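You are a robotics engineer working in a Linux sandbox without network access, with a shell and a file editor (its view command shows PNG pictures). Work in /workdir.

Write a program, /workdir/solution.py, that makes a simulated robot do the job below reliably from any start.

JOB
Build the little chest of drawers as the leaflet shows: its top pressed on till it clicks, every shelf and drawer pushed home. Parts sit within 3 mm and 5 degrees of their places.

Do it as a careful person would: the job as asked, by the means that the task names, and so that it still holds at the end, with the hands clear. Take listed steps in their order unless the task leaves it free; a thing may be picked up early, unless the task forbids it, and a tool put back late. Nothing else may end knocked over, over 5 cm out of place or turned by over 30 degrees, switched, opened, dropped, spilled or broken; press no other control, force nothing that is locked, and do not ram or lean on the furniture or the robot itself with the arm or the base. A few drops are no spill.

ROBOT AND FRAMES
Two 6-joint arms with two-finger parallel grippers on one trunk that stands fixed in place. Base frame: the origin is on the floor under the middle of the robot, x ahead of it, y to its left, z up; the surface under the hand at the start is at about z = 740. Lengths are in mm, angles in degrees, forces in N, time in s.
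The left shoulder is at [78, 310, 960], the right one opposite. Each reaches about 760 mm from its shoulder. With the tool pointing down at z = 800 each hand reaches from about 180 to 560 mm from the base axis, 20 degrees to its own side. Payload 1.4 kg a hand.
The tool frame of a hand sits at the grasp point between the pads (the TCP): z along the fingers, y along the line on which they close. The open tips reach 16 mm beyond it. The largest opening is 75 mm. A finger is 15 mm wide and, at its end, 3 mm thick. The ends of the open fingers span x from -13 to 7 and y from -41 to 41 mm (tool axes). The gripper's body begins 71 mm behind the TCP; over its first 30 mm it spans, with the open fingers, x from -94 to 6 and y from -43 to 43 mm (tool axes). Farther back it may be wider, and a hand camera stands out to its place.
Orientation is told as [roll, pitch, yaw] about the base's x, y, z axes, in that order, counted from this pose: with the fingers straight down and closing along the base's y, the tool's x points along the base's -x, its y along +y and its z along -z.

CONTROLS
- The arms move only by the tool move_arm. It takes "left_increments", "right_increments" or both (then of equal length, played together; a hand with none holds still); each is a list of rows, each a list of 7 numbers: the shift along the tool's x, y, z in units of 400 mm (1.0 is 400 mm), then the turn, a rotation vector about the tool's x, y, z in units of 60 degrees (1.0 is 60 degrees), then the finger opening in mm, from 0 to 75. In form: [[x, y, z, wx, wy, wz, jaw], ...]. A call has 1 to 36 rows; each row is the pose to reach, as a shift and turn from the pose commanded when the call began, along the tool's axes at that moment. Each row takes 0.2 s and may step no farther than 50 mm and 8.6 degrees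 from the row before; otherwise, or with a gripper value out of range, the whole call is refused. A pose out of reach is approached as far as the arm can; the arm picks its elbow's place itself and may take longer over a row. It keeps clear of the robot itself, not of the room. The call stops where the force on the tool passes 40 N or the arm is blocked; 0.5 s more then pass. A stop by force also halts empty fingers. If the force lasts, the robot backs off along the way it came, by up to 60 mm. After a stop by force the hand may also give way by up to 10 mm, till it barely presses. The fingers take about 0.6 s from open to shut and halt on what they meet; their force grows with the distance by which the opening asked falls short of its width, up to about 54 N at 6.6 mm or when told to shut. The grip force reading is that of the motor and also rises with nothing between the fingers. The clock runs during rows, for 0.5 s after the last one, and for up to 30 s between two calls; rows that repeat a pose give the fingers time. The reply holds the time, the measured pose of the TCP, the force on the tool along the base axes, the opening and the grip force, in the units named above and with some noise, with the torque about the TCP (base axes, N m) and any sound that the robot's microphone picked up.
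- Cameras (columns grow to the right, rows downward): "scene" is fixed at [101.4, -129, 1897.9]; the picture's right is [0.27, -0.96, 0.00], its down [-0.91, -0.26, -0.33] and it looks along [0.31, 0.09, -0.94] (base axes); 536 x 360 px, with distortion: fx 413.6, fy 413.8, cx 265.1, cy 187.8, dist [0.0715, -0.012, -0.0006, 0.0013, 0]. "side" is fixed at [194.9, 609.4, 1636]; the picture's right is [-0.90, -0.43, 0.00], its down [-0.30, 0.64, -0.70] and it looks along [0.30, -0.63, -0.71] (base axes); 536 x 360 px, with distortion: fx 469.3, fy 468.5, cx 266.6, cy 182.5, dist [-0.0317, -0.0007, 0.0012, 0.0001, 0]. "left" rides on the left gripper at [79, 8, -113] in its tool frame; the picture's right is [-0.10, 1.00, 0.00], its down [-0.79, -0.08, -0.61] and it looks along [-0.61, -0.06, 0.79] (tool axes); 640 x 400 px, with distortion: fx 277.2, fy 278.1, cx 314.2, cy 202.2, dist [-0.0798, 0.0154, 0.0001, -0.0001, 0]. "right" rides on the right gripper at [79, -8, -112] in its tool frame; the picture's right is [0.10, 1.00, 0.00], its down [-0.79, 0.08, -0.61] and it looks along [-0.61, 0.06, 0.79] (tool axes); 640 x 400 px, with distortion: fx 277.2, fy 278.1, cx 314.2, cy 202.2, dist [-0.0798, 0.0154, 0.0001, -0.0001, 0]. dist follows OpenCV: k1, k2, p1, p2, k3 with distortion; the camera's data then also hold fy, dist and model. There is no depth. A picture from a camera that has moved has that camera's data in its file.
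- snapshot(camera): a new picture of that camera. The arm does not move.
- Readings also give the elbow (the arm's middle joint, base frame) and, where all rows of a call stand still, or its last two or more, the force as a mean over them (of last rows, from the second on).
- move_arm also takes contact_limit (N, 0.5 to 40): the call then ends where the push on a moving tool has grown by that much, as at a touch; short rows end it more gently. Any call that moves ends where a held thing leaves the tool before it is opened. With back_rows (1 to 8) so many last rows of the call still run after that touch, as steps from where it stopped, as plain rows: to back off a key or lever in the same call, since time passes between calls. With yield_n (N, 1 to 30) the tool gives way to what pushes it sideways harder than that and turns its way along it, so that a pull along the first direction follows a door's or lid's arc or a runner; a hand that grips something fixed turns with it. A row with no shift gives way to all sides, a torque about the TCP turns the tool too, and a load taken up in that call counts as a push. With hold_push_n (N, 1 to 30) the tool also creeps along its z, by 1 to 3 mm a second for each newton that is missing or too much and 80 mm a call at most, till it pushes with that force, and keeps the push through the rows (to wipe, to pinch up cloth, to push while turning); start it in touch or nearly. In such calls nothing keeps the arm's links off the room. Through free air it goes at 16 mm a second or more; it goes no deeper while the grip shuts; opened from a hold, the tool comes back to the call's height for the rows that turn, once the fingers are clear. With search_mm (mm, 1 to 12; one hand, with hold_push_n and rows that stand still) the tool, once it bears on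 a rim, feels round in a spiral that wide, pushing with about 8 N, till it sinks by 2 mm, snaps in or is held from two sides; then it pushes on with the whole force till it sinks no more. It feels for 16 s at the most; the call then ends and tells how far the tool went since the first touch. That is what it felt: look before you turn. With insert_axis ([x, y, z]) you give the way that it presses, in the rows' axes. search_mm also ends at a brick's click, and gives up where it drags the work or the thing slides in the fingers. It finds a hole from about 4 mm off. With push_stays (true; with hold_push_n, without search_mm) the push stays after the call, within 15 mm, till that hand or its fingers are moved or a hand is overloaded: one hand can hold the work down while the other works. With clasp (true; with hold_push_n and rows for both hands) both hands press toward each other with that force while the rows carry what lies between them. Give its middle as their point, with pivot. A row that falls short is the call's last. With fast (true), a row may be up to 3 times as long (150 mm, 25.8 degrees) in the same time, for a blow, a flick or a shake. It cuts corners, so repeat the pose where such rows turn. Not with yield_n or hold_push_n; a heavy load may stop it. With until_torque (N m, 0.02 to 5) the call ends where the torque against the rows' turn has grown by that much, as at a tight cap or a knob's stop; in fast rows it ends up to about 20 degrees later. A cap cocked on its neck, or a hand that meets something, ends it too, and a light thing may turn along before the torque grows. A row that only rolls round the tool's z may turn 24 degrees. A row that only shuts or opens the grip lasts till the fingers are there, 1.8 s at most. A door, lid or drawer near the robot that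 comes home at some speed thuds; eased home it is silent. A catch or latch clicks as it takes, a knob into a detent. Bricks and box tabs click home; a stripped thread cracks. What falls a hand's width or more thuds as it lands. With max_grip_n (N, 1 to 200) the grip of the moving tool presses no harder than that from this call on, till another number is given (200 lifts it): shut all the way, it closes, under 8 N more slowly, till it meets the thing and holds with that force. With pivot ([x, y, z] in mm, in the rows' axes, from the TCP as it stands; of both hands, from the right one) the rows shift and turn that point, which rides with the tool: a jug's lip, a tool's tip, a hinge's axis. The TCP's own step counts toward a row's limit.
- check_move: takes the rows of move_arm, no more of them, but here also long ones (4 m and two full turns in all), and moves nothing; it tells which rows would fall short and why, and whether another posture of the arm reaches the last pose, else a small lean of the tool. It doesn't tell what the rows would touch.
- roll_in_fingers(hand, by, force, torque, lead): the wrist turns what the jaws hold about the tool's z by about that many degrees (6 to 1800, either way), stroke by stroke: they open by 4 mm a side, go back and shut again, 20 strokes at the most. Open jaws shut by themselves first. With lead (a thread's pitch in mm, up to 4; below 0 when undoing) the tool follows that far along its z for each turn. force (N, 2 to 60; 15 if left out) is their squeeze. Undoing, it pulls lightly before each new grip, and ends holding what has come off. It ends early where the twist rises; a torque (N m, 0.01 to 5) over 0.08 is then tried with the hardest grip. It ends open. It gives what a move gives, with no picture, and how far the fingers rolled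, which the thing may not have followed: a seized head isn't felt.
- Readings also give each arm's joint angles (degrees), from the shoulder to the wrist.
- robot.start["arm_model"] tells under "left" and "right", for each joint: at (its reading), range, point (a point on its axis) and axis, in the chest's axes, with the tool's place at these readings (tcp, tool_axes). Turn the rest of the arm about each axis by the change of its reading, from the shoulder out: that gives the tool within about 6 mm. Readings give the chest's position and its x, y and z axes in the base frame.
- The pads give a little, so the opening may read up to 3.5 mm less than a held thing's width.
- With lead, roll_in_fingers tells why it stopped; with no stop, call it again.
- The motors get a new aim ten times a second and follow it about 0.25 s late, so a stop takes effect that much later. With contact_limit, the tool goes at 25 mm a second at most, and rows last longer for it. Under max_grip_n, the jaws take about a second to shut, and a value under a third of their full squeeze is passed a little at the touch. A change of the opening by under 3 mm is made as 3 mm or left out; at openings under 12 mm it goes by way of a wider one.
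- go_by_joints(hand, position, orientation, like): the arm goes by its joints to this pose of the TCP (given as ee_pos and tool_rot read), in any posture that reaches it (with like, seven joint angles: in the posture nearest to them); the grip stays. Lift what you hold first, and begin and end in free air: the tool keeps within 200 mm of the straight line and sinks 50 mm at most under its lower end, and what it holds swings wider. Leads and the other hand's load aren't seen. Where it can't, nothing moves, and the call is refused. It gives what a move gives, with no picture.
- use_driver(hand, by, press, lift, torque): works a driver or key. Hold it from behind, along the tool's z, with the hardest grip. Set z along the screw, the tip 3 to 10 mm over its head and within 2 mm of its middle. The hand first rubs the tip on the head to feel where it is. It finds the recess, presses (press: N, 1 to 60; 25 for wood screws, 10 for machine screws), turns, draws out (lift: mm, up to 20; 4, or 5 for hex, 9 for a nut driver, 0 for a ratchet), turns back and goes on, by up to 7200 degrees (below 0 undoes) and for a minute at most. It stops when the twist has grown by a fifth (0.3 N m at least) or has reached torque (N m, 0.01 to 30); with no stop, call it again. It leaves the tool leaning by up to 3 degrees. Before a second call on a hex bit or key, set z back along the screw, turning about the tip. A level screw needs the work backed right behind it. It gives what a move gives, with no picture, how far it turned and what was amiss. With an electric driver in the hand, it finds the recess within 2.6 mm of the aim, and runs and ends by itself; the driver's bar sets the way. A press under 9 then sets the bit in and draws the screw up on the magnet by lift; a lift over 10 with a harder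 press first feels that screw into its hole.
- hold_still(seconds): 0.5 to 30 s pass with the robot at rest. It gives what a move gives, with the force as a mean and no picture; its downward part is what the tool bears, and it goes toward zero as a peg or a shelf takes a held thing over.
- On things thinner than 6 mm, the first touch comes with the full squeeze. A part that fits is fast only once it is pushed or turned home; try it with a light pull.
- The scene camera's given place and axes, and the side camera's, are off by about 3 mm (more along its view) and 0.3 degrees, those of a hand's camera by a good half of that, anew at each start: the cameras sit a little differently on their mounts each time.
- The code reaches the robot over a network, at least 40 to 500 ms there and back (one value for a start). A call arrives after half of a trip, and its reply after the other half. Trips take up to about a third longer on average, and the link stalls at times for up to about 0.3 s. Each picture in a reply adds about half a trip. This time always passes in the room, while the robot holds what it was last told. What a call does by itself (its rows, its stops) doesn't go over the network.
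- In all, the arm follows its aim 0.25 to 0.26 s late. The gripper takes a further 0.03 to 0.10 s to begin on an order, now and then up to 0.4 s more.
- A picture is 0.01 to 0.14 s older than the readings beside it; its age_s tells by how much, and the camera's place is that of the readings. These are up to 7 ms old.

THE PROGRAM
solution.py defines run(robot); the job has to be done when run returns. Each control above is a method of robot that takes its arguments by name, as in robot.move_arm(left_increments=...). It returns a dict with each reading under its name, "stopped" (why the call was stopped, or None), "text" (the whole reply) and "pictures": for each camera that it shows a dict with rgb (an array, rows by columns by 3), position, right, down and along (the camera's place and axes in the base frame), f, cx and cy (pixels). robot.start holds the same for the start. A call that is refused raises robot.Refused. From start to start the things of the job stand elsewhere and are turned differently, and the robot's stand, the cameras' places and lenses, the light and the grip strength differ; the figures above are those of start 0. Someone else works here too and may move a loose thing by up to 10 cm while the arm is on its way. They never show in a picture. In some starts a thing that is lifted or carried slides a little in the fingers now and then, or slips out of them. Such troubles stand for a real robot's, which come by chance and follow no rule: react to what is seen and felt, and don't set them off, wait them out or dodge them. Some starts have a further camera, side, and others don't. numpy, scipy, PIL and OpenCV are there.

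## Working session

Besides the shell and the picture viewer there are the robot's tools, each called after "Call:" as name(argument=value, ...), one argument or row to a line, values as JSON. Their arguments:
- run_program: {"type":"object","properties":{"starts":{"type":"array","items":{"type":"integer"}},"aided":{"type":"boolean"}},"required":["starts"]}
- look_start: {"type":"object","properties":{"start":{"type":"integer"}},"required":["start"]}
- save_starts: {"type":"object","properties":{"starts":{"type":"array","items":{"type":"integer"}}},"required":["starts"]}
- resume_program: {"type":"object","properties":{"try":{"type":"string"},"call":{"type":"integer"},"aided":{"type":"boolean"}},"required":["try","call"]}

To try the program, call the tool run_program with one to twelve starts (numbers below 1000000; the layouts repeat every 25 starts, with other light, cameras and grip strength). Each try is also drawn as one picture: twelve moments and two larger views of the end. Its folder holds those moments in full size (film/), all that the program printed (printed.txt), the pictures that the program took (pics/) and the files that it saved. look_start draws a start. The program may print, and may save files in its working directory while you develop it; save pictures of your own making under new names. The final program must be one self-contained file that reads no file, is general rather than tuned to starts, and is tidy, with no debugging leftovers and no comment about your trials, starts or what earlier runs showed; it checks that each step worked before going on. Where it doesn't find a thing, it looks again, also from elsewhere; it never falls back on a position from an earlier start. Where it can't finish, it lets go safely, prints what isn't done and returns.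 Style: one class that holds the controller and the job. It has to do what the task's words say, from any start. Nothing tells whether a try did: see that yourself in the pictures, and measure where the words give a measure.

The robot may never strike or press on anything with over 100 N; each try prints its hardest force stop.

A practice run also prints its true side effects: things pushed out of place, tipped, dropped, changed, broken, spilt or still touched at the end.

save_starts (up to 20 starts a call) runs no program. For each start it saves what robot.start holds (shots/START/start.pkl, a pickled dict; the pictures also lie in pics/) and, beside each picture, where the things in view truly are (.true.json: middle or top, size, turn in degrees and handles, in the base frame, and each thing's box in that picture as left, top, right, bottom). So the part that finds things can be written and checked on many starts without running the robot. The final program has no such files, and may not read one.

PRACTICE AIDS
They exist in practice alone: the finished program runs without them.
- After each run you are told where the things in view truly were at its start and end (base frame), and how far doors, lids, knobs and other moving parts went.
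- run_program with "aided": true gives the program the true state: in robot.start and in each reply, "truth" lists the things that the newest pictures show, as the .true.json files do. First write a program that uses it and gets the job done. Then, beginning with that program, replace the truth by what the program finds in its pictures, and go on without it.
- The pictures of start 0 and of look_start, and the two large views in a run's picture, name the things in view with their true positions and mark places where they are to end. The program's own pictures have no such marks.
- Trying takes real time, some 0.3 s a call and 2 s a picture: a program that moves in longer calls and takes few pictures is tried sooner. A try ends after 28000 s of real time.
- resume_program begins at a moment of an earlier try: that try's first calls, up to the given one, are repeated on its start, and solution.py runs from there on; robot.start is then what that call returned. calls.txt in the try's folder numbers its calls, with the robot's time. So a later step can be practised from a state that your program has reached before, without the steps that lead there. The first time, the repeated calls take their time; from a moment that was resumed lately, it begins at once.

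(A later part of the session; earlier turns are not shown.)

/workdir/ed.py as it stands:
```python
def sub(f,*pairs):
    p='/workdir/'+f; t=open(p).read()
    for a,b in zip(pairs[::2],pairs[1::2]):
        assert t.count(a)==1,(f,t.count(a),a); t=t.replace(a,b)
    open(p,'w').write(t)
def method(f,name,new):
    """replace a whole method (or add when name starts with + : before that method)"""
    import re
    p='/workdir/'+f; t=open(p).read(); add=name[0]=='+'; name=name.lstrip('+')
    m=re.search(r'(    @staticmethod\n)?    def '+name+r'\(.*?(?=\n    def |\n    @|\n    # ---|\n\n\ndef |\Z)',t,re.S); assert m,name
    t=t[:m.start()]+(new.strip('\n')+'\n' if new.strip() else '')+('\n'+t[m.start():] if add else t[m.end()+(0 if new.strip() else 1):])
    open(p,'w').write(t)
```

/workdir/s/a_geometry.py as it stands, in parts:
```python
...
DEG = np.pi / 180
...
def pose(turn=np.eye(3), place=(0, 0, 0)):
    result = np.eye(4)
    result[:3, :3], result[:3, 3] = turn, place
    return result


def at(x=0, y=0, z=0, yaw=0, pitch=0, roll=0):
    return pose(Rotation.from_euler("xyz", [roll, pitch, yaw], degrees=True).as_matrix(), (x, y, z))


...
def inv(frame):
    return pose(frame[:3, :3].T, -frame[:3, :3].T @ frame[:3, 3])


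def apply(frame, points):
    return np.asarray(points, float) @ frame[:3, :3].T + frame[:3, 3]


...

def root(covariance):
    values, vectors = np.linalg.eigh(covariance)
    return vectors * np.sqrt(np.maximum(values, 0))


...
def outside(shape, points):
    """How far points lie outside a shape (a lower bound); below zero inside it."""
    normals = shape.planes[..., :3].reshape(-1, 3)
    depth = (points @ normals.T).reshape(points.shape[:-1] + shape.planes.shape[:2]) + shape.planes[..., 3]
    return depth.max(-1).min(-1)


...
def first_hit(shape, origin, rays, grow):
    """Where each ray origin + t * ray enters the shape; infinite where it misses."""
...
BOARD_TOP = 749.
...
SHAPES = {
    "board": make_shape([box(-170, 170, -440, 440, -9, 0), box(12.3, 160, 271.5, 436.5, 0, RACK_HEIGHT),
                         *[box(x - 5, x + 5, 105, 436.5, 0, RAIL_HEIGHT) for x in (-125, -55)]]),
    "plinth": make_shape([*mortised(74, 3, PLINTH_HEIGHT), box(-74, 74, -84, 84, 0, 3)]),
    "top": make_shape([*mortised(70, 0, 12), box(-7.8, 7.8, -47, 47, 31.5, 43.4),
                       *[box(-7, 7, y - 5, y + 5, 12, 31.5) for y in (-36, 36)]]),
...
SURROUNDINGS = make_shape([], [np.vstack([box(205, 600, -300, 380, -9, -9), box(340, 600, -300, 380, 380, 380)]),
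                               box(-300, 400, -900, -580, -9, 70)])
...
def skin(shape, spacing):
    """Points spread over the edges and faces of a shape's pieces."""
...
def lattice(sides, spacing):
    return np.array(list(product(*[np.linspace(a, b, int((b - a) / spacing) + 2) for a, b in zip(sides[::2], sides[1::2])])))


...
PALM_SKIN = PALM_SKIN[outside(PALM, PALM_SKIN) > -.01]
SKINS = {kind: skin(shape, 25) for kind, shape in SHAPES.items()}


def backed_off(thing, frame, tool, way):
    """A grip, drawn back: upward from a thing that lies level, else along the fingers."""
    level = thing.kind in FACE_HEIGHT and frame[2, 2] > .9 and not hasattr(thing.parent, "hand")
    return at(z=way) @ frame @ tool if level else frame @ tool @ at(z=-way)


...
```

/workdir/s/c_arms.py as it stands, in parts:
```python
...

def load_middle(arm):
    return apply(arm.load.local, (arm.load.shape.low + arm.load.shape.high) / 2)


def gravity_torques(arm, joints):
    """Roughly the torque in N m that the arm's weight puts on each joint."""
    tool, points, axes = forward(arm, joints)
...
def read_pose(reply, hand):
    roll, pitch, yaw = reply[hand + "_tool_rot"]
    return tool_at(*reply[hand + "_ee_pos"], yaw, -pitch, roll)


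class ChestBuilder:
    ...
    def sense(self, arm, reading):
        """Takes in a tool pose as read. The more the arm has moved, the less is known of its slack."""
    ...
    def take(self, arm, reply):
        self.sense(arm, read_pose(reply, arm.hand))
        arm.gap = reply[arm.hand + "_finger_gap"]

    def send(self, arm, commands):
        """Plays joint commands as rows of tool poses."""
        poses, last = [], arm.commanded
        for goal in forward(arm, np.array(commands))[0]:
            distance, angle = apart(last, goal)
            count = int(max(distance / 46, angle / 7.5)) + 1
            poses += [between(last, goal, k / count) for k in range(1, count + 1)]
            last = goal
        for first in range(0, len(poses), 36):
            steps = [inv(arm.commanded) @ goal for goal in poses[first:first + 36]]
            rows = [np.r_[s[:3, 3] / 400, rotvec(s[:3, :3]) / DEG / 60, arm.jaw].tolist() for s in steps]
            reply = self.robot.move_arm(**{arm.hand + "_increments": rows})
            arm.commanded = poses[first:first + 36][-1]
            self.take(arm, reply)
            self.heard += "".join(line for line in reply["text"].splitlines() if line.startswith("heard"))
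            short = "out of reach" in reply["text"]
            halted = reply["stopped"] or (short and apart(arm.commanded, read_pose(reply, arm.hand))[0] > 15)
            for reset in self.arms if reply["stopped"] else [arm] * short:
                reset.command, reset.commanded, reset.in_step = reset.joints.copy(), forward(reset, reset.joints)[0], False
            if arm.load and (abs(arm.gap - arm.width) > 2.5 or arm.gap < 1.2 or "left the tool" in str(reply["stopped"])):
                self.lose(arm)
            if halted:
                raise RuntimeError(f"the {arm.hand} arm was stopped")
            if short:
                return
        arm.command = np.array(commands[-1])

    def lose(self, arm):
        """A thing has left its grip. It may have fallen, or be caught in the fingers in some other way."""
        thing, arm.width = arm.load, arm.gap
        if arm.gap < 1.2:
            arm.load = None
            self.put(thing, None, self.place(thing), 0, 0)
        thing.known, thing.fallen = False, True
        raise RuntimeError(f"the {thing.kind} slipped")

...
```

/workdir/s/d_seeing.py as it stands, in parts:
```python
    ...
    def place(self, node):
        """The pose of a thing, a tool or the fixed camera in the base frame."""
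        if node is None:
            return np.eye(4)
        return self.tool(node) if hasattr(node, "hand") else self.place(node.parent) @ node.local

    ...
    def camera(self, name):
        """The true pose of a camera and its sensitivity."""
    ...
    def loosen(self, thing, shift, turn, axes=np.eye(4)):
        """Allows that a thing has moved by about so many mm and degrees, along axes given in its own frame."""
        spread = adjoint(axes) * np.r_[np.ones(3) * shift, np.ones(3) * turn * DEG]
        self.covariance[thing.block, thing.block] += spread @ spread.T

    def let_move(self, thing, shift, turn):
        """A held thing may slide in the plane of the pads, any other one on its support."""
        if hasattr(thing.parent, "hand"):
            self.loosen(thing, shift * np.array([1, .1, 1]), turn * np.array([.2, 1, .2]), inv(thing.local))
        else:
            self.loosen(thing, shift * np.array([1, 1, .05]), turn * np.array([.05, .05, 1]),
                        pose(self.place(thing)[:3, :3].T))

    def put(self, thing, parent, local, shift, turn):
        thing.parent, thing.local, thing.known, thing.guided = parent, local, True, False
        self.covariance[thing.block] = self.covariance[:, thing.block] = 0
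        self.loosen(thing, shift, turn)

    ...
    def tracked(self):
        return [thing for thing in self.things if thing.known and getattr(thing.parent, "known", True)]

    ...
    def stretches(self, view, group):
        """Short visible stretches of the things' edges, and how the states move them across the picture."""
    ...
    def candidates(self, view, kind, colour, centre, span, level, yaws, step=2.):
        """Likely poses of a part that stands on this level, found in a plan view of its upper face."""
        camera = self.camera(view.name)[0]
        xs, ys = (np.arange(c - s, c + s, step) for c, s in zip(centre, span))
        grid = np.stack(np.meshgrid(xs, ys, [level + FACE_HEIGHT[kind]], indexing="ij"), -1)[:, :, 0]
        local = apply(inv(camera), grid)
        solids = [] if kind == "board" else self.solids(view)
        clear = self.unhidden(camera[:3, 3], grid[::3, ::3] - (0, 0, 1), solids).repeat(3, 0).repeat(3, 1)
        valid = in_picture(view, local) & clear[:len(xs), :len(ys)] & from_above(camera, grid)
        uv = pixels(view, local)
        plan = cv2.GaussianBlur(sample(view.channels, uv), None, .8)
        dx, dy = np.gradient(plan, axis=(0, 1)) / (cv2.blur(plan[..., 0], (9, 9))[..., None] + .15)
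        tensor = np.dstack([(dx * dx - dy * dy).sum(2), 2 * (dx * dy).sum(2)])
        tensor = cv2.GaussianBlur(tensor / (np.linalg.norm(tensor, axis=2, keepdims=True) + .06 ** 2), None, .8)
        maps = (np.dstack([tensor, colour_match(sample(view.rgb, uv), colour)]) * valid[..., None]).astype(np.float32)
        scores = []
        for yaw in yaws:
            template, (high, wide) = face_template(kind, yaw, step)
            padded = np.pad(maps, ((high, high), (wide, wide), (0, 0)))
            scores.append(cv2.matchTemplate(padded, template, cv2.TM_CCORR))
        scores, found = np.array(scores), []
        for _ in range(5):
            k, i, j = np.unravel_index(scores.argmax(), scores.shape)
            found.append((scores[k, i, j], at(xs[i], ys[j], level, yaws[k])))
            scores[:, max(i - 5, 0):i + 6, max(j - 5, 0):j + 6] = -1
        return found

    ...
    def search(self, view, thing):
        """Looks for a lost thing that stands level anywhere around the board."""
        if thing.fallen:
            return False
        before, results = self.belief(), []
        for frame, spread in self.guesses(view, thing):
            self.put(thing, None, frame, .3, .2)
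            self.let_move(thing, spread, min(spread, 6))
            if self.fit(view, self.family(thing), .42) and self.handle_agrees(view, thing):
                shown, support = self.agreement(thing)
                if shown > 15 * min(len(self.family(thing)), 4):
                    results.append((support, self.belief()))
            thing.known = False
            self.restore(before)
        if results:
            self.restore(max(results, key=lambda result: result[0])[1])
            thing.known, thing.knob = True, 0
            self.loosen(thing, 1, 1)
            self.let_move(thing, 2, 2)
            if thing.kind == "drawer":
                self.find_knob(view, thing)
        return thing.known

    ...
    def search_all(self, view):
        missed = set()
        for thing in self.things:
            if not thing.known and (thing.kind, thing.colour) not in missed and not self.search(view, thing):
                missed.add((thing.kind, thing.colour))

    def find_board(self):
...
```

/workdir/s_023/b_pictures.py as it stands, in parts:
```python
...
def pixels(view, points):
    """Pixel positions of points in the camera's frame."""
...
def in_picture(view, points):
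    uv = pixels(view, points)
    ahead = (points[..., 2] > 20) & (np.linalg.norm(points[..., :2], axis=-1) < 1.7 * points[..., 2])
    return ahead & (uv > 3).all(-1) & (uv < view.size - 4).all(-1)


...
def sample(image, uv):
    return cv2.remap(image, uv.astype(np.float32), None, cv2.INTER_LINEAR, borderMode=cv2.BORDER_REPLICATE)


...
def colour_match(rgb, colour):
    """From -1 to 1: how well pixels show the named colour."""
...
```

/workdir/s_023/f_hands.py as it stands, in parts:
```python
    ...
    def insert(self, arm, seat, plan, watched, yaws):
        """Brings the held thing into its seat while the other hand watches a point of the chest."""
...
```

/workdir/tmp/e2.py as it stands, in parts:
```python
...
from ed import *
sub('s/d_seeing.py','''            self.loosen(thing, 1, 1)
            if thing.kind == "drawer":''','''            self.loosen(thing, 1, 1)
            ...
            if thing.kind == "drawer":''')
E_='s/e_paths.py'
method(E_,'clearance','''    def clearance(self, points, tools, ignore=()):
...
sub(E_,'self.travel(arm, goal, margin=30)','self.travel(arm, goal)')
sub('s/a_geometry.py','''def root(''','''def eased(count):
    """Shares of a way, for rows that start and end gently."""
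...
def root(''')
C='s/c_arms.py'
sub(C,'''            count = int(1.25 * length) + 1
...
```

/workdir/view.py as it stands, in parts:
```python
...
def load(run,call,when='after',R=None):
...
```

```bash
cd /workdir && cat s/g_job.py s/h_run.py dev.py build.sh x.py; cat ed.py; cat tmp/t_plan3.py
```

```text
    # ------------------------------------------------------------ the job

    def face(self, thing, yaw):
        """Of the two ways to regard a symmetric thing, takes the one nearer to a heading."""
        self.locate(thing)
        if thing.parent is None and abs(wrap(heading(thing.local) - yaw)) > 90:
            self.put(thing, None, thing.local @ at(yaw=180), 1, 1)

    def stash_top(self):
        """Lays the top on the shelves, where both hands reach it. That makes room for the chest."""
        spots = [self.board.local @ at(-90, v, RAIL_HEIGHT + 6, -90) for v in (271, 228, 185, 160)]
        merits = [min(8, *[self.grip_merits(arm, self.top, TOP_GRIPS, spot).max() for arm in self.arms]) for spot in spots]
        spot = spots[np.argmax(merits)]
        self.face(self.top, -90)
        self.grasp(self.left, self.top, TOP_GRIPS, [spot])
        self.set_down(self.left, spot)

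    def choose_site(self):
        """A place for the chest that is clear of the other parts and that both arms can work at."""
        sites = np.array([self.board.local @ at(u, v, 0, yaw)
                          for yaw in (-45, -40, -50, -35) for u in (64, 76, 86) for v in range(150, -40, -10)])
        rim = SKINS["plinth"][SKINS["plinth"][:, 2] == PLINTH_HEIGHT]
        merits = 1.5 * self.clearance(rim, sites, [self.plinth])
        for hand, poses in WORK_POSES.items():
            for tool in poses:
                merits = np.minimum(merits, self.reach_margin(self.arms[HANDS.index(hand)], sites @ tool))
        return sites[merits.argmax()]

    def place_plinth(self):
        arm, plinth, site = self.right, self.plinth, self.choose_site()
        self.face(plinth, heading(site))
        self.grasp(arm, plinth, PLINTH_GRIPS, [site])
        shifted = pose(self.place(plinth)[:3, :3], site[:3, 3])
        self.carry(arm, at(z=5) @ self.place(plinth), at(z=5) @ shifted, at(z=5) @ site, step=20)
        self.carry(arm, at(z=-3) @ site)
        self.release(arm, opening=58)
        self.let_move(plinth, 2, 2)
        self.move(arm, at(z=50) @ self.tool(arm), step=20)
        self.look(arm)
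        distance, angle = apart(plinth.local, site)
        if not plinth.known or distance > 12 or angle > 6:
            raise RuntimeError("the plinth did not get to its place")

    def stand_upright(self, upright, seat):
        arm = self.left
        if arm.load is not upright:
            self.grasp(arm, upright, UPRIGHT_GRIPS, [self.chest() @ seat])
            self.carry(arm, at(z=45) @ self.place(upright), step=12)
        self.insert(arm, seat, UPRIGHT_ENTRY, apply(seat, (0, 0, 96)), (90, 75, 60, 105))
        for force in (2, 3, 4, 5):
            self.feed(arm, seat, [(at(-1, 0, 6), 1), (at(), 4), (at(), 6)], (1, 1, 0, 1.5), (0, 0, -force))
            self.look_both(arm, upright)
            if self.offset(upright, seat)[2] < 4:
                break
        self.release(arm, self.plinth)
        self.move(arm, self.tool(arm) @ at(z=-50), step=20)
        self.verify(arm, upright, seat, (5, 5, 3))

    def pass_back_over(self, back, target):
        """The left hand takes the panel from the rack and passes it to the right one."""
        if self.left.load is not back:
            self.grasp(self.left, back, BACK_GRIPS)
            self.carry(self.left, at(z=45) @ self.place(back), step=12)
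        self.park(self.right)
        self.travel(self.left, at(330, 0, 870) @ inv(back.local))
        self.look(self.left)
        self.grasp(self.right, back, BACK_SECOND_GRIPS, [target])
        self.left.load = None
        self.set_jaw(self.left, 40)
        self.move(self.left, self.tool(self.left) @ at(z=-70))
        self.look(self.left)

    def fit_back(self, back, seat):
        arm, above = self.right, self.chest() @ seat @ at(z=22) @ BACK_ENTRY.stops[0][0]
        if back.parent is self.plinth:
            self.grasp(arm, back, BACK_SECOND_GRIPS, [above])
            self.withdraw(arm, seat, BACK_ENTRY)
        elif arm.load is not back:
            self.pass_back_over(back, above)
        arm.opening = 22
        self.insert(arm, seat, BACK_ENTRY, (61, 0, 160), (0, -15, 15, -30))
        self.release(arm, self.plinth)
        self.move(arm, self.tool(arm) @ at(z=-50), step=20)
        self.verify(arm, back, seat, (5, 5, 8))

    def fit_top(self):
        arm, top, seat = self.right, self.top, TOP_SEAT
        if not self.clicked():
            if top.parent is self.plinth:
                self.put(top, None, self.place(top), 3, 3)
            if arm.load is not top:
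                self.grasp(arm, top, TOP_GRIPS, [self.chest() @ at(z=25) @ seat])
                self.carry(arm, at(z=40) @ self.place(top))
            self.insert(arm, seat, TOP_ENTRY, (0, 0, 150), (0, -15, 15, -30))
            for force in range(18, 40, 3):
                if not self.clicked():
                    self.press(arm, (0, 0, -force))
            if not self.clicked():
                raise RuntimeError("the top does not click")
        if arm.load:
            self.release(arm, self.plinth)
        self.move(arm, self.tool(arm) @ at(z=-50), step=20)
        self.verify(arm, top, seat, (4, 4, 3))

    def clicked(self):
        """Whether the top has snapped on, and not popped off since."""
        return self.heard.rfind("snap") > self.heard.rfind("pop")

    def fetch(self, thing, seat):
        """Takes a shelf or drawer by its front end in the left hand."""
        targets = [self.chest() @ seat @ at(x) for x in (-160, -60)]
        for arm in self.arms:
            if arm.load:
                self.lay_aside(arm)
        for _ in range(4):
            if thing.kind == "shelf":
                self.face(thing, -20)
            self.locate(thing)
            if self.grip_merits(self.left, thing, FRONT_GRIPS[thing.kind], self.place(thing), targets).max() > 4:
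                break
            self.restage(thing)
        self.grasp(self.left, thing, FRONT_GRIPS[thing.kind], targets)
        self.carry(self.left, at(z=35) @ self.place(thing))

    def slide_in(self, thing, seat):
        """Feeds a shelf or drawer in as far as the hand has room, and pushes it home."""
        arm = self.left
        if thing.parent is not self.plinth:
            self.fetch(thing, seat)
            plan = SHELF_ENTRY if thing.kind == "shelf" else DRAWER_ENTRIES[thing.colour]
            self.insert(arm, seat, plan, apply(seat, (-85, 0, 15)), (90, 75, 60, 105))
            self.release(arm, self.plinth)
            self.put(thing, self.plinth, seat @ at(self.offset(thing, seat)[0]), (2, .5, .6), .6)
            self.move(arm, at(*self.chest()[:3, :3] @ (-65, 0, 5)) @ self.tool(arm), step=20)
            if self.look_both(arm, thing) < .25:
                self.put(thing, None, self.place(thing), 3, 3)
                self.look_both(arm, thing)
                raise RuntimeError(f"the {thing.kind} did not stay in")
        else:
            self.watch(self.right, apply(seat, (-85, 0, 15)), (90, 75, 60, 105))
        self.push_home(thing, seat)

    def inspect(self, seats):
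        """Looks from both sides whether the shelves and drawers have stayed home, and pushes those that have not."""
        for thing, seat in seats:
            self.put(thing, self.plinth, seat, (2.5, .4, .4), .3)
        for arm, yaws in ((self.left, (-35, -25, -15)), (self.right, (45, 55, 35, 65))):
            self.park(self.other(arm))
            self.watch(arm, (-60, 0, 90), yaws)
        for thing, seat in seats:
            if self.offset(thing, seat)[0] < -1.5:
                self.slide_in(thing, seat)

    def steps(self):
        """The leaflet's steps, each as a name, a method and its arguments."""
        yield "look the parts over", self.survey
        yield "lay the top aside", self.stash_top
        yield "set the plinth", self.place_plinth
        for upright, y in zip(self.uprights, (-PITCH, 0, PITCH)):
            yield f"stand the {upright.kind}", self.stand_upright, upright, at(0, y, PLINTH_HEIGHT)
        yield "slide the back down", self.fit_back, self.back, BACK_SEAT
        yield "press the top on", self.fit_top
        self.shelves.sort(key=lambda shelf: shelf.local[1, 3])
        seats = [(shelf, at(0, y, PLINTH_HEIGHT + z + .5)) for shelf, (z, y) in zip(self.shelves, product(GROOVES, (-33, 33)))]
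        seats += [(drawer, at(0, y, PLINTH_HEIGHT + DRAWER_FLOORS[drawer.colour] + .4))
                  for drawer, y in zip(self.drawers, (-33, 33) * 3)]
        for thing, seat in seats:
            yield f"slide a {thing.colour} {thing.kind} in", self.slide_in, thing, seat
        yield "check the chest", self.inspect, seats

    def recover(self):
        """Draws the hands back into free air after a mishap."""
        for arm in self.arms:
            try:
                if self.clearance(self.moving_points(arm), self.tool(arm)[None])[0] < 10:
                    self.move(arm, at(z=30) @ self.tool(arm) if arm.haven is None else arm.haven, step=20)
            except RuntimeError as trouble:
                print(f"While backing off, {trouble}.")
            self.get_in_step(arm)

    def attempt(self, name, step, *arguments):
        for _ in range(6):
            try:
                if self.board.known:
                    if not all(thing.known for thing in self.things):
                        self.scan()
                    self.locate(self.plinth)
                if "pop" in self.heard and not self.clicked():
                    self.fit_top()
                step(*arguments)
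                return True
            except RuntimeError as trouble:
                print(f"While trying to {name}, {trouble}.")
                self.recover()
        return False

    def let_go(self, arm):
        """Puts down what a hand still holds and takes the hand away."""
        if arm.load:
            self.lay_aside(arm)
        self.park(arm)

    def build(self):
        for name, *step in self.steps():
            if not self.attempt(name, *step):
                print(f"Not done: {name}, and all that follows.")
                break
        for arm in self.arms * 3:
            try:
                self.let_go(arm)
            except RuntimeError as trouble:
                print(f"While clearing the {arm.hand} hand, {trouble}.")
                self.recover()


def run(robot):
    ChestBuilder(robot).build()


import pickle, time, traceback, copy
RESUME = None


class Spy:
    def __init__(s, robot):
        s.r = robot; s.start = robot.start; s.Refused = robot.Refused; s.calls = 0; s.last = robot.start; s.truth = robot.start.get('truth'); s.wait = 0
    def __getattr__(s, name):
        def call(**k):
            t = time.time(); s.calls += 1
            r = getattr(s.r, name)(**k); s.wait += time.time() - t
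            if name == 'snapshot':
                s.truth = r.get('truth'); s.meta = {a: b for a, b in r['pictures'][k['camera']].items() if a != 'rgb'}
            else: s.last = r
            return r
        return call


def nm(b, t):
    return t.kind[:5].strip() + (t.colour[0] + str(b.drawers.index(t) % 2) if t.kind == 'drawer' else str([x is t for x in b.shelves].index(True)) if t.kind == 'shelf' else '') if t.kind != 'drawer' else t.colour[0] + str([x is t for x in b.drawers].index(True) % 2)


class Dev(ChestBuilder):
    def __init__(s, robot):
        s.out = open('log.txt', 'w'); s.states = open('states.pkl', 'wb'); s.t0 = time.time()
        s.moves = open('moves.pkl', 'wb')
        if RESUME:
            s.robot = Spy(robot); s.unpack(open(RESUME, 'rb').read()); s.robot.calls = int(RESUME.split('_')[-1][:-4])
        else: super().__init__(Spy(robot))
    def say(s, *a):
        print('[%d]' % s.robot.calls, *[np.round(x, 1).tolist() if isinstance(x, np.ndarray) else '%.2f' % x if isinstance(x, float) else x for x in a], file=s.out, flush=True)
    def state(s): return {k: v for k, v in s.__dict__.items() if k not in ('robot', 'out', 'states', 'moves')}
    def pack(s):
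        d = s.state()
        for t in s.things: t.shape = None
        raw = pickle.dumps(d)
        for t in s.things: t.shape = SHAPES[t.kind]
        return raw
    def unpack(s, raw):
        s.__dict__.update(pickle.loads(raw))
        pass
        for t in s.things: t.shape = SHAPES[t.kind]
    def snapshot(s, name):
        view = super().snapshot(name); s.before = None; raw = s.pack(); s.before = raw
        return view
    def dump(s, view):
        before, s.before = s.before, None
        pickle.dump(dict(call=s.robot.calls, cam=view.name, meta=s.robot.meta, before=before, after=s.pack(), truth=s.robot.truth), s.states); s.states.flush()
    def look(s, arm, *a, **k):
        c0 = s.camera(arm.hand)[0]; t = time.process_time()
        view = super().look(arm, *a, **k); s.dump(view)
        s.say('look', arm.hand[0], '' if view.trusted else 'UNTRUSTED', 'cam moved %.1f %.2f' % apart(c0, s.camera(arm.hand)[0]), ' '.join('%s:%d/%.0f' % (nm(s, x), x.shown, 100 * x.support) for x in s.things if x.shown), 'lost:' + ','.join(nm(s, x) for x in s.things if not x.known), '%.1fs' % (time.process_time() - t))
        return view
    def find_board(s):
        try: super().find_board()
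        finally:
            s.dump(SimpleNamespace(name='scene')); s.say('board', s.board.local[:2, 3], heading(s.board.local), 'lost:' + ','.join(nm(s, x) for x in s.things if not x.known))
    def search(s, view, thing, *a, **k):
        r = super().search(view, thing, *a, **k); s.say('search', nm(s, thing), r, s.place(thing)[:3, 3], heading(s.place(thing))); return r
    def send(s, arm, commands):
        try: super().send(arm, commands)
        finally: s.sent(arm, commands)
    def sent(s, arm, commands):
        L = s.robot.last
        pickle.dump(dict(call=s.robot.calls, hand=arm.hand, cmd=np.array(commands[-1]), q=arm.joints, f=L[arm.hand + '_ft_force'], t=L[arm.hand + '_ft_torque'], gap=arm.gap, grip=L[arm.hand + '_grip_force'], text=L['text']), s.moves); s.moves.flush()
        if L['stopped']: s.say('STOPPED', arm.hand, L['stopped'])
        odd = [l for l in L['text'].split('\n') if not l.startswith(('clock', 'left_', 'right_', 'chest ', 'stops so far', 'left joints', 'right joints'))]
        if odd: s.say('TEXT', odd)
        if np.linalg.norm(L[arm.hand + '_ft_force']) > 20: s.say('FORCE', np.array(L[arm.hand + '_ft_force']))
    def settle(s, arm, goal, *a, **k):
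        n = s.robot.calls; r = super().settle(arm, goal, *a, **k); T = s.tool(arm)
        s.say('settle', arm.hand[0], s.robot.calls - n, 'err', T[:3, 3] - goal[:3, 3], rotvec(T[:3, :3] @ goal[:3, :3].T) / DEG); return r
    def set_jaw(s, arm, jaw, *a, **k):
        super().set_jaw(arm, jaw, *a, **k); s.say('jaw', arm.hand[0], jaw, arm.gap, s.robot.last[arm.hand + '_grip_force'])
    def grasp(s, arm, thing, choices, targets=()):
        if thing.known and arm.load is not thing:
            m = s.grip_merits(arm, thing, choices, s.place(thing), targets); k = np.minimum(m, 8).argmax(); s.say('grip', arm.hand[0], nm(s, thing), int(k), float(m[k]), s.place(thing)[:3, 3], heading(s.place(thing)))
        super().grasp(arm, thing, choices, targets)
    def offset(s, thing, seat, point=(0, 0, 0)):
        r = super().offset(thing, seat, point); s.say('  offset', nm(s, thing), r if r.size < 7 else np.abs(r).max(0)); return r
    def attempt(s, name, step, *a):
        def logged(*a):
            try: step(*a)
            except RuntimeError as e: s.say('TROUBLE', name, e); raise
        s.say('STEP', name)
        import io, contextlib
        with contextlib.redirect_stdout(io.StringIO()): r = super().attempt(name, logged, *a)
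        s.stepno = getattr(s, 'stepno', 0) + 1; s.checkpoint('s%d' % s.stepno); return r
    def steps(s):
        if not RESUME: return super().steps()
        if s.stepno > 8:
            class Fixed(list):
                def sort(self, **k): pass
            order = s.shelves if getattr(s, 'sorted', 0) else sorted(s.shelves, key=lambda t: (t.parent is not s.plinth, round(t.local[2, 3] / 45) * (t.parent is s.plinth), t.local[1, 3]))
            keep, s.shelves = s.shelves, Fixed(order); out = [x for x in super().steps()][s.stepno:]; s.shelves = order; return out
        import itertools
        return itertools.islice(super().steps(), s.stepno, None)
    def push_home(s, thing, seat):
        n = s.robot.calls; c = s.plinth.local
        try: super().push_home(thing, seat)
        finally: s.say('PUSHED', nm(s, thing), s.robot.calls - n, (inv(s.plinth.local @ seat) @ s.place(thing))[:3, 3], 'chest moved %.1f %.1f' % apart(c, s.plinth.local))
    def touched_depth(s, arm, thing, seat):
        r = super().touched_depth(arm, thing, seat); s.say('  touch %.1f' % r, (inv(s.plinth.local @ seat) @ s.tool(arm) @ inv(pusher(thing.kind, seat)))[:3, 3], 'seen %.1f' % (inv(seat) @ thing.local)[0, 3]); return r
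    def look_both(s, arm, thing):
        r = super().look_both(arm, thing); s.say('  support', nm(s, thing), float(r)); return r
    def route(s, arm, goal, points):
        t = time.process_time(); r = super().route(arm, goal, points); s.say('route', arm.hand[0], len(r), goal[:3, 3], '%.1fs' % (time.process_time() - t)); return r
    def try_entry(s, arm, seat, plan, scatter):
        t = arm.load; n = s.robot.calls; ok = super().try_entry(arm, seat, plan, scatter)
        rot = rotvec((inv(s.place(s.plinth) @ seat) @ s.place(t))[:3, :3]) / DEG
        s.say('TRIAL', {'drawer': 'D' + str(t.colour)[0], 'top': 'T', 'back': 'B', 'shelf': 'S'}.get(t.kind, 'U'), 0, int(ok), s.robot.calls - n, np.zeros(3), ChestBuilder.offset(s, t, seat @ plan.goal, plan.tips[0]), rot)
        return ok
    def feed_on(s, arm, seat, plan):
        ok = super().feed_on(arm, seat, plan); s.say('FEDON', nm(s, arm.load), bool(ok), ChestBuilder.offset(s, arm.load, seat, plan.tips[0])); return ok
    def checkpoint(s, name):
        s.before = None; open('ck_%s_%d.pkl' % (name, s.robot.calls), 'wb').write(s.pack()); s.say('CHECKPOINT', name, 'real %.0f wait %.0f cpu %.0f' % (time.time() - s.t0, s.robot.wait, time.process_time()))
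    def report(s):
        for arm in s.arms: e = arm.errors; s.say(arm.hand, 'base', e[:3], e[3:5] / DEG, 'off', e[OFFSET] / DEG, 'lash', e[LASH] / DEG * 10, 'mount', e[MOUNT][:3], 'bias', arm.bias / DEG)
        for t in s.things: s.say(nm(s, t), t.known, s.place(t)[:3, 3], heading(s.place(t)), 'knob', float(t.knob))


def run(robot):
    b = Dev(robot)
    try: script(b)
    except Exception:
        b.say(traceback.format_exc()); print(traceback.format_exc().splitlines()[-1])
    b.checkpoint('end'); b.report()
#!/bin/bash
# build.sh [dev files...]: core.py = the program; solution.py = core + dev files
cd /workdir; cat s/[a-z]_*.py > core.py; cat core.py "$@" > solution.py
def script(b):
    b.build()
def sub(f,*pairs):
    p='/workdir/'+f; t=open(p).read()
    for a,b in zip(pairs[::2],pairs[1::2]):
        assert t.count(a)==1,(f,t.count(a),a); t=t.replace(a,b)
    open(p,'w').write(t)
def method(f,name,new):
    """replace a whole method (or add when name starts with + : before that method)"""
    import re
    p='/workdir/'+f; t=open(p).read(); add=name[0]=='+'; name=name.lstrip('+')
    m=re.search(r'(    @staticmethod\n)?    def '+name+r'\(.*?(?=\n    def |\n    @|\n    # ---|\n\n\ndef |\Z)',t,re.S); assert m,name
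    t=t[:m.start()]+(new.strip('\n')+'\n' if new.strip() else '')+('\n'+t[m.start():] if add else t[m.end()+(0 if new.strip() else 1):])
    open(p,'w').write(t)
import sys; sys.path.insert(0,'/workdir'); sys.path.insert(0,'/workdir/tmp')
from t_plan2 import *
class Mock:
    pass
def prep(n):
    b=world(n)
    for a in b.arms: a.focus=np.zeros(3); a.in_step=True
    def follow(arm,path,tremor=None,push=None):
        arm.joints=np.array(path[-1]); arm.command=arm.joints.copy(); arm.gap=arm.jaw if not arm.load else arm.gap
    b.follow=follow
    b.look=lambda arm: None
    def set_jaw(arm,jaw,rows=4):
        arm.jaw=float(jaw); arm.gap=b._w if jaw==0 else jaw
    b.set_jaw=set_jaw
    g0=b.grasp
    def grasp(arm,thing,ch,targets=()):
        m=b.grip_merits(arm,thing,ch,b.place(thing),targets); k=np.minimum(m,8).argmax(); b._w=ch[k].width-1
        b.log.append('%s%s%d/%d'%(arm.hand[0],thing.kind[0],k,m[k]))
        g0(arm,thing,ch,targets)
    b.grasp=grasp
    r0=b.route
    def route(arm,goal,points):
        t=time.process_time(); r=r0(arm,goal,points); b.rt.append((time.process_time()-t,len(r))); return r
    b.route=route
    b.log=[]; b.rt=[]
    b.heard=''
    def press(arm,f): b.heard='snap'
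    b.press=press
    b.look_both=lambda arm,thing: 1.
    def verify(arm,thing,seat,tol): b.put(thing,b.plinth,seat,.4,.3)
    b.verify=verify
    t0=b.try_entry
    def try_entry(arm,seat,plan,sc):
        t0(arm,seat,plan,sc); b.settle(arm,b.chest()@seat@plan.goal@inv(arm.load.local),1,1); return True
    b.try_entry=try_entry
    return b
if __name__=='__main__':
  for n in map(int,sys.argv[1:]):
    b=prep(n); t0=time.time()
    b.put(b.top,None,b.board.local@at(80,177,0,-90),1,1)
    for a in b.arms: b.park(a)
    for name,step,*args in list(b.steps())[1:]:
        try: step(*args)
        except RuntimeError as e:
            b.log.append('!!%s: %s'%(name,e))
            break
        b.log.append('|')
    C=b.plinth.local
    print(n,'b',b.board.local[:2,3].astype(int),'site',(inv(b.board.local)@C)[:2,3].astype(int),round(heading(C)),' '.join(b.log),'routes %d max %.1fs sum %.0fs det %d'%(len(b.rt),max(b.rt)[0],sum(r[0] for r in b.rt),sum(r[1]>2 for r in b.rt)),'%.0fs'%(time.time()-t0),flush=True)
```

```bash
cd /workdir && cat > tmp/e1.py <<'EOF'
import sys; sys.path.insert(0,'/workdir')
from ed import *
# ---- pictures
t=open('/workdir/s/b_pictures.py').read().rstrip('\n')+'''


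def edge_tensor(channels):
    """The doubled angle of the gradient at each pixel, as a vector that is near unit length on a clear edge."""
    smooth = cv2.GaussianBlur(channels, None, .8)
    first, second = np.gradient(smooth, axis=(0, 1)) / (cv2.blur(smooth[..., 0], (9, 9))[..., None] + .15)
    tensor = np.dstack([(first * first - second * second).sum(2), 2 * (first * second).sum(2)])
    return tensor / (np.linalg.norm(tensor, axis=2, keepdims=True) + .06 ** 2)


SIGHT_LINES = np.array([at(yaw=137.5 * k, pitch=np.arcsin((k + .5) / 200 - 1) / DEG)[:3, 0] for k in range(400)])


@cache
def aspects(kind):
    """What shows of a part along each sight line: 80 stretches of edge, 40 points of its faces, and their area."""
    shape, centre = SHAPES[kind], middle(kind)
    counts = (np.linalg.norm(shape.edges[:, 1] - shape.edges[:, 0], axis=1) / 3).astype(int) + 1
    spots = np.vstack([np.linspace(a, b, 2 * count + 1)[1::2] for (a, b), count in zip(shape.edges, counts)])
    ways = np.repeat((shape.edges[:, 1] - shape.edges[:, 0]) / counts[:, None], counts, 0)
    screen, found = lattice((-120, 120, -120, 120), 5), []
    for line in SIGHT_LINES:
        eye = centre + 400 * line
        rays = screen @ np.linalg.svd(line[None])[2][1:] - 400 * line
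        depth = first_hit(shape, eye, rays, 0)
        seen, hit = np.flatnonzero(first_hit(shape, eye, spots - eye, -.03) > .999), np.flatnonzero(depth < np.inf)
        edge, face = (index[np.linspace(0, len(index) - 1, count).astype(int)] for index, count in ((seen, 80), (hit, 40)))
        found.append((np.vstack([spots[edge], eye + depth[face, None] * rays[face]]) - centre,
                      ways[edge] * len(seen) / 80, 25 * len(hit)))
    return [np.array(column, np.float32) for column in zip(*found)]


def evidence(kind, frames, view, blur):
    """How well the unexplained edges and colours of a view bear out each of these poses of a part's middle."""
    tensor = cv2.GaussianBlur(view.clues[..., :2], None, blur) * max(blur / 1.3, 1)
    tensor /= np.maximum(np.linalg.norm(tensor, axis=2, keepdims=True), 1)
    local = (inv(view.camera) @ frames).astype(np.float32)
    turns, places = local[:, :3, :3].transpose(0, 2, 1), local[:, None, :3, 3]
    line = ((places @ local[:, :3, :3])[:, 0] @ SIGHT_LINES.T).argmin(1)
    points, ways, areas = (column[line] for column in aspects(kind))
    points = points @ turns + places
    uv = pixels(view, points)
    values = sample(np.dstack([tensor, view.clues[..., 2:]]), uv)
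    values *= (in_picture(view, points) & (points[..., 2] < values[..., 3] + 5))[..., None]
    right, down = np.moveaxis(pixels(view, points[:, :80] + ways @ turns) - uv[:, :80], -1, 0)
    length = np.hypot(right, down) + 1e-6
    edges = (values[:, :80, 0] * (right ** 2 - down ** 2) - 2 * values[:, :80, 1] * right * down) / length
    areas = areas * (view.focal[0] / np.linalg.norm(places[:, 0], axis=1)) ** 2
    return (edges - .3 * length * (values[:, :80, 3] > 0)).sum(1) + values[:, 80:, 2].mean(1) * areas / 30


'''
open('/workdir/s/b_pictures.py','w').write(t)
sub('s/a_geometry.py','''def root(covariance):''','''def jostled(frames, shift, turn, random):
    """Each pose shifted and turned at random, by about so many mm and degrees along the base's axes."""
    result, size = frames.copy(), random.uniform(.3, 1.3, (len(frames), 1))
    turns = Rotation.from_rotvec(size * random.normal(0, turn, (len(frames), 3)), degrees=True)
    result[:, :3, :3] = turns.as_matrix() @ frames[:, :3, :3]
    result[:, :3, 3] += size * random.normal(0, shift, (len(frames), 3))
    return result


def root(covariance):''',
'''def backed_off(''','''RESTS = np.array([at(), at(roll=180), at(roll=90), at(roll=-90), at(pitch=90), at(pitch=-90)])  # each face down in turn
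FLIPS = np.array([at(), at(yaw=180), at(roll=180), at(pitch=180)])


def middle(kind):
    return (SHAPES[kind].edges.min((0, 1)) + SHAPES[kind].edges.max((0, 1))) / 2


def backed_off(''',
'''SKINS = {kind: skin(shape, 25) for kind, shape in SHAPES.items()}


''','''SKINS = {kind: skin(shape, 25) for kind, shape in SHAPES.items()}
''')
sub('s/c_arms.py','''def load_middle(arm):
    return apply(arm.load.local, (arm.load.shape.low + arm.load.shape.high) / 2)''','''def load_middle(arm):
    return apply(arm.load.local, (arm.load.shape.low + arm.load.shape.high) / 2)


def holder(thing):
    return thing.parent if hasattr(thing.parent, "hand") else None''',
'''        self.sense(arm, read_pose(reply, arm.hand))
        arm.gap = reply[arm.hand + "_finger_gap"]
''','''        self.sense(arm, read_pose(reply, arm.hand))
        for each in self.arms:
            each.gap = reply[each.hand + "_finger_gap"]
''',
'''            if arm.load and (abs(arm.gap - arm.width) > 2.5 or arm.gap < 1.2 or "left the tool" in str(reply["stopped"])):
                self.lose(arm)
''','''            for each in self.arms:
                gone = each.gap < 1.2 or (each is arm and "left the tool" in str(reply["stopped"]))
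                if each.load and (gone or abs(each.gap - each.width) > 2.5):
                    self.lose(each)
''',
'''        thing, arm.width = arm.load, arm.gap
        if arm.gap < 1.2:
            arm.load = None
            self.put(thing, None, self.place(thing), 0, 0)
        thing.known, thing.fallen = False, True
''','''        thing, arm.width = arm.load, arm.gap
        thing.known, thing.fallen = False, True
        if arm.gap < 1.2:
            arm.load = None
            self.put(thing, None, self.place(thing), 0, 0)
''')
sub('s/d_seeing.py','thing.known, thing.guided = parent, local, True, False','thing.known, thing.guided = parent, local, not thing.fallen, False',
'''        plan = cv2.GaussianBlur(sample(view.channels, uv), None, .8)
        dx, dy = np.gradient(plan, axis=(0, 1)) / (cv2.blur(plan[..., 0], (9, 9))[..., None] + .15)
        tensor = np.dstack([(dx * dx - dy * dy).sum(2), 2 * (dx * dy).sum(2)])
        tensor = cv2.GaussianBlur(tensor / (np.linalg.norm(tensor, axis=2, keepdims=True) + .06 ** 2), None, .8)
''','''        tensor = cv2.GaussianBlur(edge_tensor(sample(view.channels, uv)), None, .8)
''',
'''        if hasattr(thing.parent, "hand"):
            self.loosen(thing, shift * np.array([1, .1, 1])''','''        if holder(thing):
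            self.loosen(thing, shift * np.array([1, .1, 1])''',
'''            if hasattr(thing.parent, "hand"):
                self.let_move(thing, .2, .25)''','''            if holder(thing):
                self.let_move(thing, .2, .25)''',
'''        if thing.fallen:
            return False
''','''        if thing.fallen or thing.parent:
            return False
''',
'''            if not thing.known and (thing.kind, thing.colour) not in missed and not self.search(view, thing):
                missed.add((thing.kind, thing.colour))
''','''            if not (thing.known or thing.fallen or (thing.kind, thing.colour) in missed or self.search(view, thing)):
                missed.add((thing.kind, thing.colour))
''')
method('s/d_seeing.py','+find_board','''
    def with_clues(self, view, thing):
        """Adds to a view its edges and the thing's colour where the known things don't explain them, and their depth."""
        view.camera = camera = self.camera(view.name)[0]
        grid = np.stack(np.meshgrid(*[np.arange(.5, size, 2) for size in view.size]), -1)
        flat = cv2.undistortPoints(((grid - view.centre) / view.focal).reshape(-1, 1, 2), np.eye(3), view.dist)
        rays = np.c_[flat[:, 0], np.ones(len(flat))] @ camera[:3, :3].T
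        depths = np.array([np.full(len(rays), 5000.)] + [
            first_hit(shape, apply(inv(frame), camera[:3, 3]), rays @ frame[:3, :3], margin)
            for shape, frame, margin in self.solids(view)])
        surfaces = 2 * depths.argmin(0) + (camera[2, 3] + depths.min(0) * rays[:, 2] > BOARD_TOP + 5)
        depth, surfaces = (image.reshape(grid.shape[:2]).repeat(2, 0).repeat(2, 1) for image in (depths.min(0), surfaces))
        colour = colour_match(view.rgb, thing.colour) if thing.colour else np.zeros(depth.shape)
        alike = np.isin(surfaces, [surface for surface in np.unique(surfaces) if (colour[surfaces == surface] > 0).mean() > .6])
        colour[(cv2.dilate(alike.astype(np.uint8), np.ones((5, 5))) > 0) & (colour > 0)] = 0
        ends, fresh = self.stretches(view, self.tracked()).uv, np.ones(depth.shape, np.uint8)
        cv2.polylines(fresh, (ends + .2 * (ends - ends[:, ::-1])).round().astype(np.int32), False, 0, 3)
        view.clues = np.dstack([edge_tensor(view.channels) * fresh[..., None], colour, depth]).astype(np.float32)
        return view

    def dropped(self, kind, frames, centre):
        """These poses of a part's middle, each let straight down onto what is known to lie around a centre."""
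        above = np.r_[centre, 1e5]
        rays = np.c_[np.array(list(product(range(-300, 301, 3), repeat=2))), np.full(201 ** 2, BOARD_TOP - 9 - 1e5)]
        shares = np.min([first_hit(thing.shape, apply(inv(self.place(thing)), above), rays @ self.place(thing)[:3, :3], -1)
                         for thing in self.tracked()], 0, initial=1)
        ground = (1e5 + shares * rays[:, 2] + 1).reshape(201, 201)
        points = (SKINS[kind] - middle(kind)) @ frames[:, :3, :3].transpose(0, 2, 1)
        cells = np.clip((points[..., :2] + frames[:, None, :2, 3] - centre) / 3 + 100.5, 0, 200).astype(int)
        frames[:, 2, 3] = (ground[cells[..., 0], cells[..., 1]] - points[..., 2]).max(1)
        return frames

    def likeliest_pose(self, thing, views, centre):
        """The pose of a fallen thing that the views bear out best. Many guesses climb side by side, and the worst drop out."""
        count = 6000
        turns = [at(*centre, yaw=yaw) for yaw in self.random.uniform(-180, 180, count)]
        guesses = np.array(turns) @ RESTS[self.random.choice(6, count, p=(.35, .15, .15, .15, .1, .1))]
        guesses[::4] = pose(thing.local[:3, :3], np.r_[centre, 0])
        broods = np.concatenate([jostled(guesses, 50, 10, self.random), jostled(guesses, 50, 30, self.random)])[:, None]
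        for blur, kept in zip(np.geomspace(7, .7, 16), np.geomspace(200, 4, 16).astype(int)):
            frames = broods.reshape(-1, 4, 4)
            if blur > 1.6:
                frames = self.dropped(thing.kind, frames, centre)
            scores = sum(evidence(thing.kind, frames, view, blur) for view in views).reshape(broods.shape[:2])
            best = broods[np.arange(len(broods)), scores.argmax(1)][np.argsort(-scores.max(1))[:kept]]
            parents = best.repeat(min(3000 // kept, 250), 0)
            broods = jostled(parents, 1.2 * blur, 1.5 * blur, self.random).reshape(kept, -1, 4, 4)
            broods[:, :4] = best[:, None] @ FLIPS
        return best[0] @ at(*-middle(thing.kind))
''')
# ---- paths
method('s/e_paths.py','clearance','''
    def clearance(self, points, tools, ignore=(), give=0):
        """For each tool pose, how near its points come to the room and to the parts as last seen (up to 40).

        The table and the board count as so many mm farther off as give says.
        """
        if len(tools) > 60:
            return np.concatenate([self.clearance(points, half, ignore, give) for half in np.array_split(tools, 2)])
        world = np.einsum("nij,pj->npi", tools[:, :3, :3], points) + tools[:, None, :3, 3]
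        nearest = np.minimum(world[..., 2] - (BOARD_TOP - 9) + give, 40)
        skipped = [*ignore, self.left.load, self.right.load]
        solids = [(thing.shape, self.place(thing), give * (thing is self.board))
                  for thing in self.things if not any(thing is other for other in skipped)]
        for shape, frame, extra in solids + [(SURROUNDINGS, self.board.local, 0)] * self.board.known:
            local = apply(inv(frame), world)
            close = ((local > shape.low - 40) & (local < shape.high + 40)).all(-1)
            nearest[close] = np.minimum(nearest[close], outside(shape, local[close]) + extra)
        return nearest.min(1)
''')
EOF
python tmp/e1.py && cat tmp/t_plan2.py | head -40; cat off.py | head -50
```

```text
from off import *
W=pickle.load(open('tmp/worlds.pkl','rb'))
def world(n):
    b,T,_=W[n]; b=pickle.loads(pickle.dumps(b))
    for t in b.things: t.shape=SHAPES[t.kind]
    sh=[x for x in T if 'shelf' in x['name']]; top=max(sh,key=lambda x:x['centre'][1])['centre']
    b.board.local=at(top[0]+90,top[1]-400,749)
    for k,s in enumerate(b.shelves): b.put(s,None,b.board.local@at(-90,142+86*k,9),1,1)
    b.put(b.plinth,None,b.board.local@at(65,-10),1,1); b.top.known=False
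    D=[x for x in T if 'screw drawer' in x['name']]; U=[]
    for x in D:
        if not any(np.linalg.norm(np.subtract(x['centre'],u['centre']))<5 for u in U): U.append(x)
    assert len(U)==6,(n,len(U))
    for d in b.drawers:
        x=[u for u in U if d.colour in u['name']][0]; U.remove(x)
        b.put(d,None,at(*x['centre'][:2],749,x['yaw']+90)@at(8),1,1)
    return b
def assemble(b):
    b.put(b.plinth,None,b.choose_site(),1,1)
    for u,y in zip(b.uprights,(-66,0,66)): b.put(u,b.plinth,at(0,y,24),1,1)
    b.put(b.back,b.plinth,at(61.6,0,24),1,1); b.put(b.top,b.plinth,at(z=154.6),1,1)
class Stop(Exception): pass
if __name__=='__main__':
  for n in map(int,sys.argv[1:]):
    b=world(n); assemble(b); C=b.plinth.local; t0=time.time()
    wm=[min(b.reach_margin(a,C@np.array(WORK_POSES[a.hand]))) for a in b.arms]
    o='%d b%s site %s %d work %s sh'%(n,b.board.local[:2,3].astype(int),C[:2,3].astype(int),round(heading(C)),np.round(wm).astype(int))
    def grasp(arm,thing,ch,targets=()):
        m=b.grip_merits(arm,thing,ch,b.place(thing),targets); b.k=np.minimum(m,8).argmax(); raise Stop
    b.grasp=grasp
    for t in b.shelves+b.drawers:
        o+=' '
        for _ in range(4):
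            m=b.grip_merits(b.left,t,FRONT_GRIPS[t.kind],b.place(t)).max()
            if m>4: o+='D'; break
            try: b.restage(t)
            except Stop: o+='%s%d/%d'%(b.plan[1].hand[0],b.plan[0],b.k); t.local=b.plan[2]
        t.known=False
        if t is b.shelves[-1]: o+=' |'
    print(o,'%.0fs'%(time.time()-t0),flush=True)
import os; os.environ['OMP_NUM_THREADS']=os.environ['OPENBLAS_NUM_THREADS']='1'
import sys,pickle,time,json,glob; sys.path.insert(0,'/workdir')
from core import *
from mont import mont
cv2.setNumThreads(1)
np.set_printoptions(precision=2,suppress=True,linewidth=170)
class Fake:
    Refused=KeyError
    def __init__(s,start): s.start=start; s.pic=None
    def snapshot(s,camera): return {'pictures':{camera:s.pic or s.start['pictures'][camera]}}
def overlay(b,view,scale=1.5,crop=None,lines=True):
    im=cv2.resize((view.rgb[:,:,::-1]*255).astype(np.uint8),None,fx=scale,fy=scale,interpolation=cv2.INTER_CUBIC)
    if lines:
      m=b.stretches(view,[t for t in b.things if t.known])
      for o,uv in zip(m.owner,m.uv):
        p,q=(((uv+.5)*scale-.5)*16).round().astype(int); cv2.line(im,tuple(p),tuple(q),[(0,255,0),(255,0,255),(255,255,0)][o%3],1,cv2.LINE_AA,4)
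    if view.name!='scene': im=im[::-1,::-1].copy()
    return im if crop is None else im[int(crop[1]*scale):int(crop[3]*scale),int(crop[0]*scale):int(crop[2]*scale)].copy()
```

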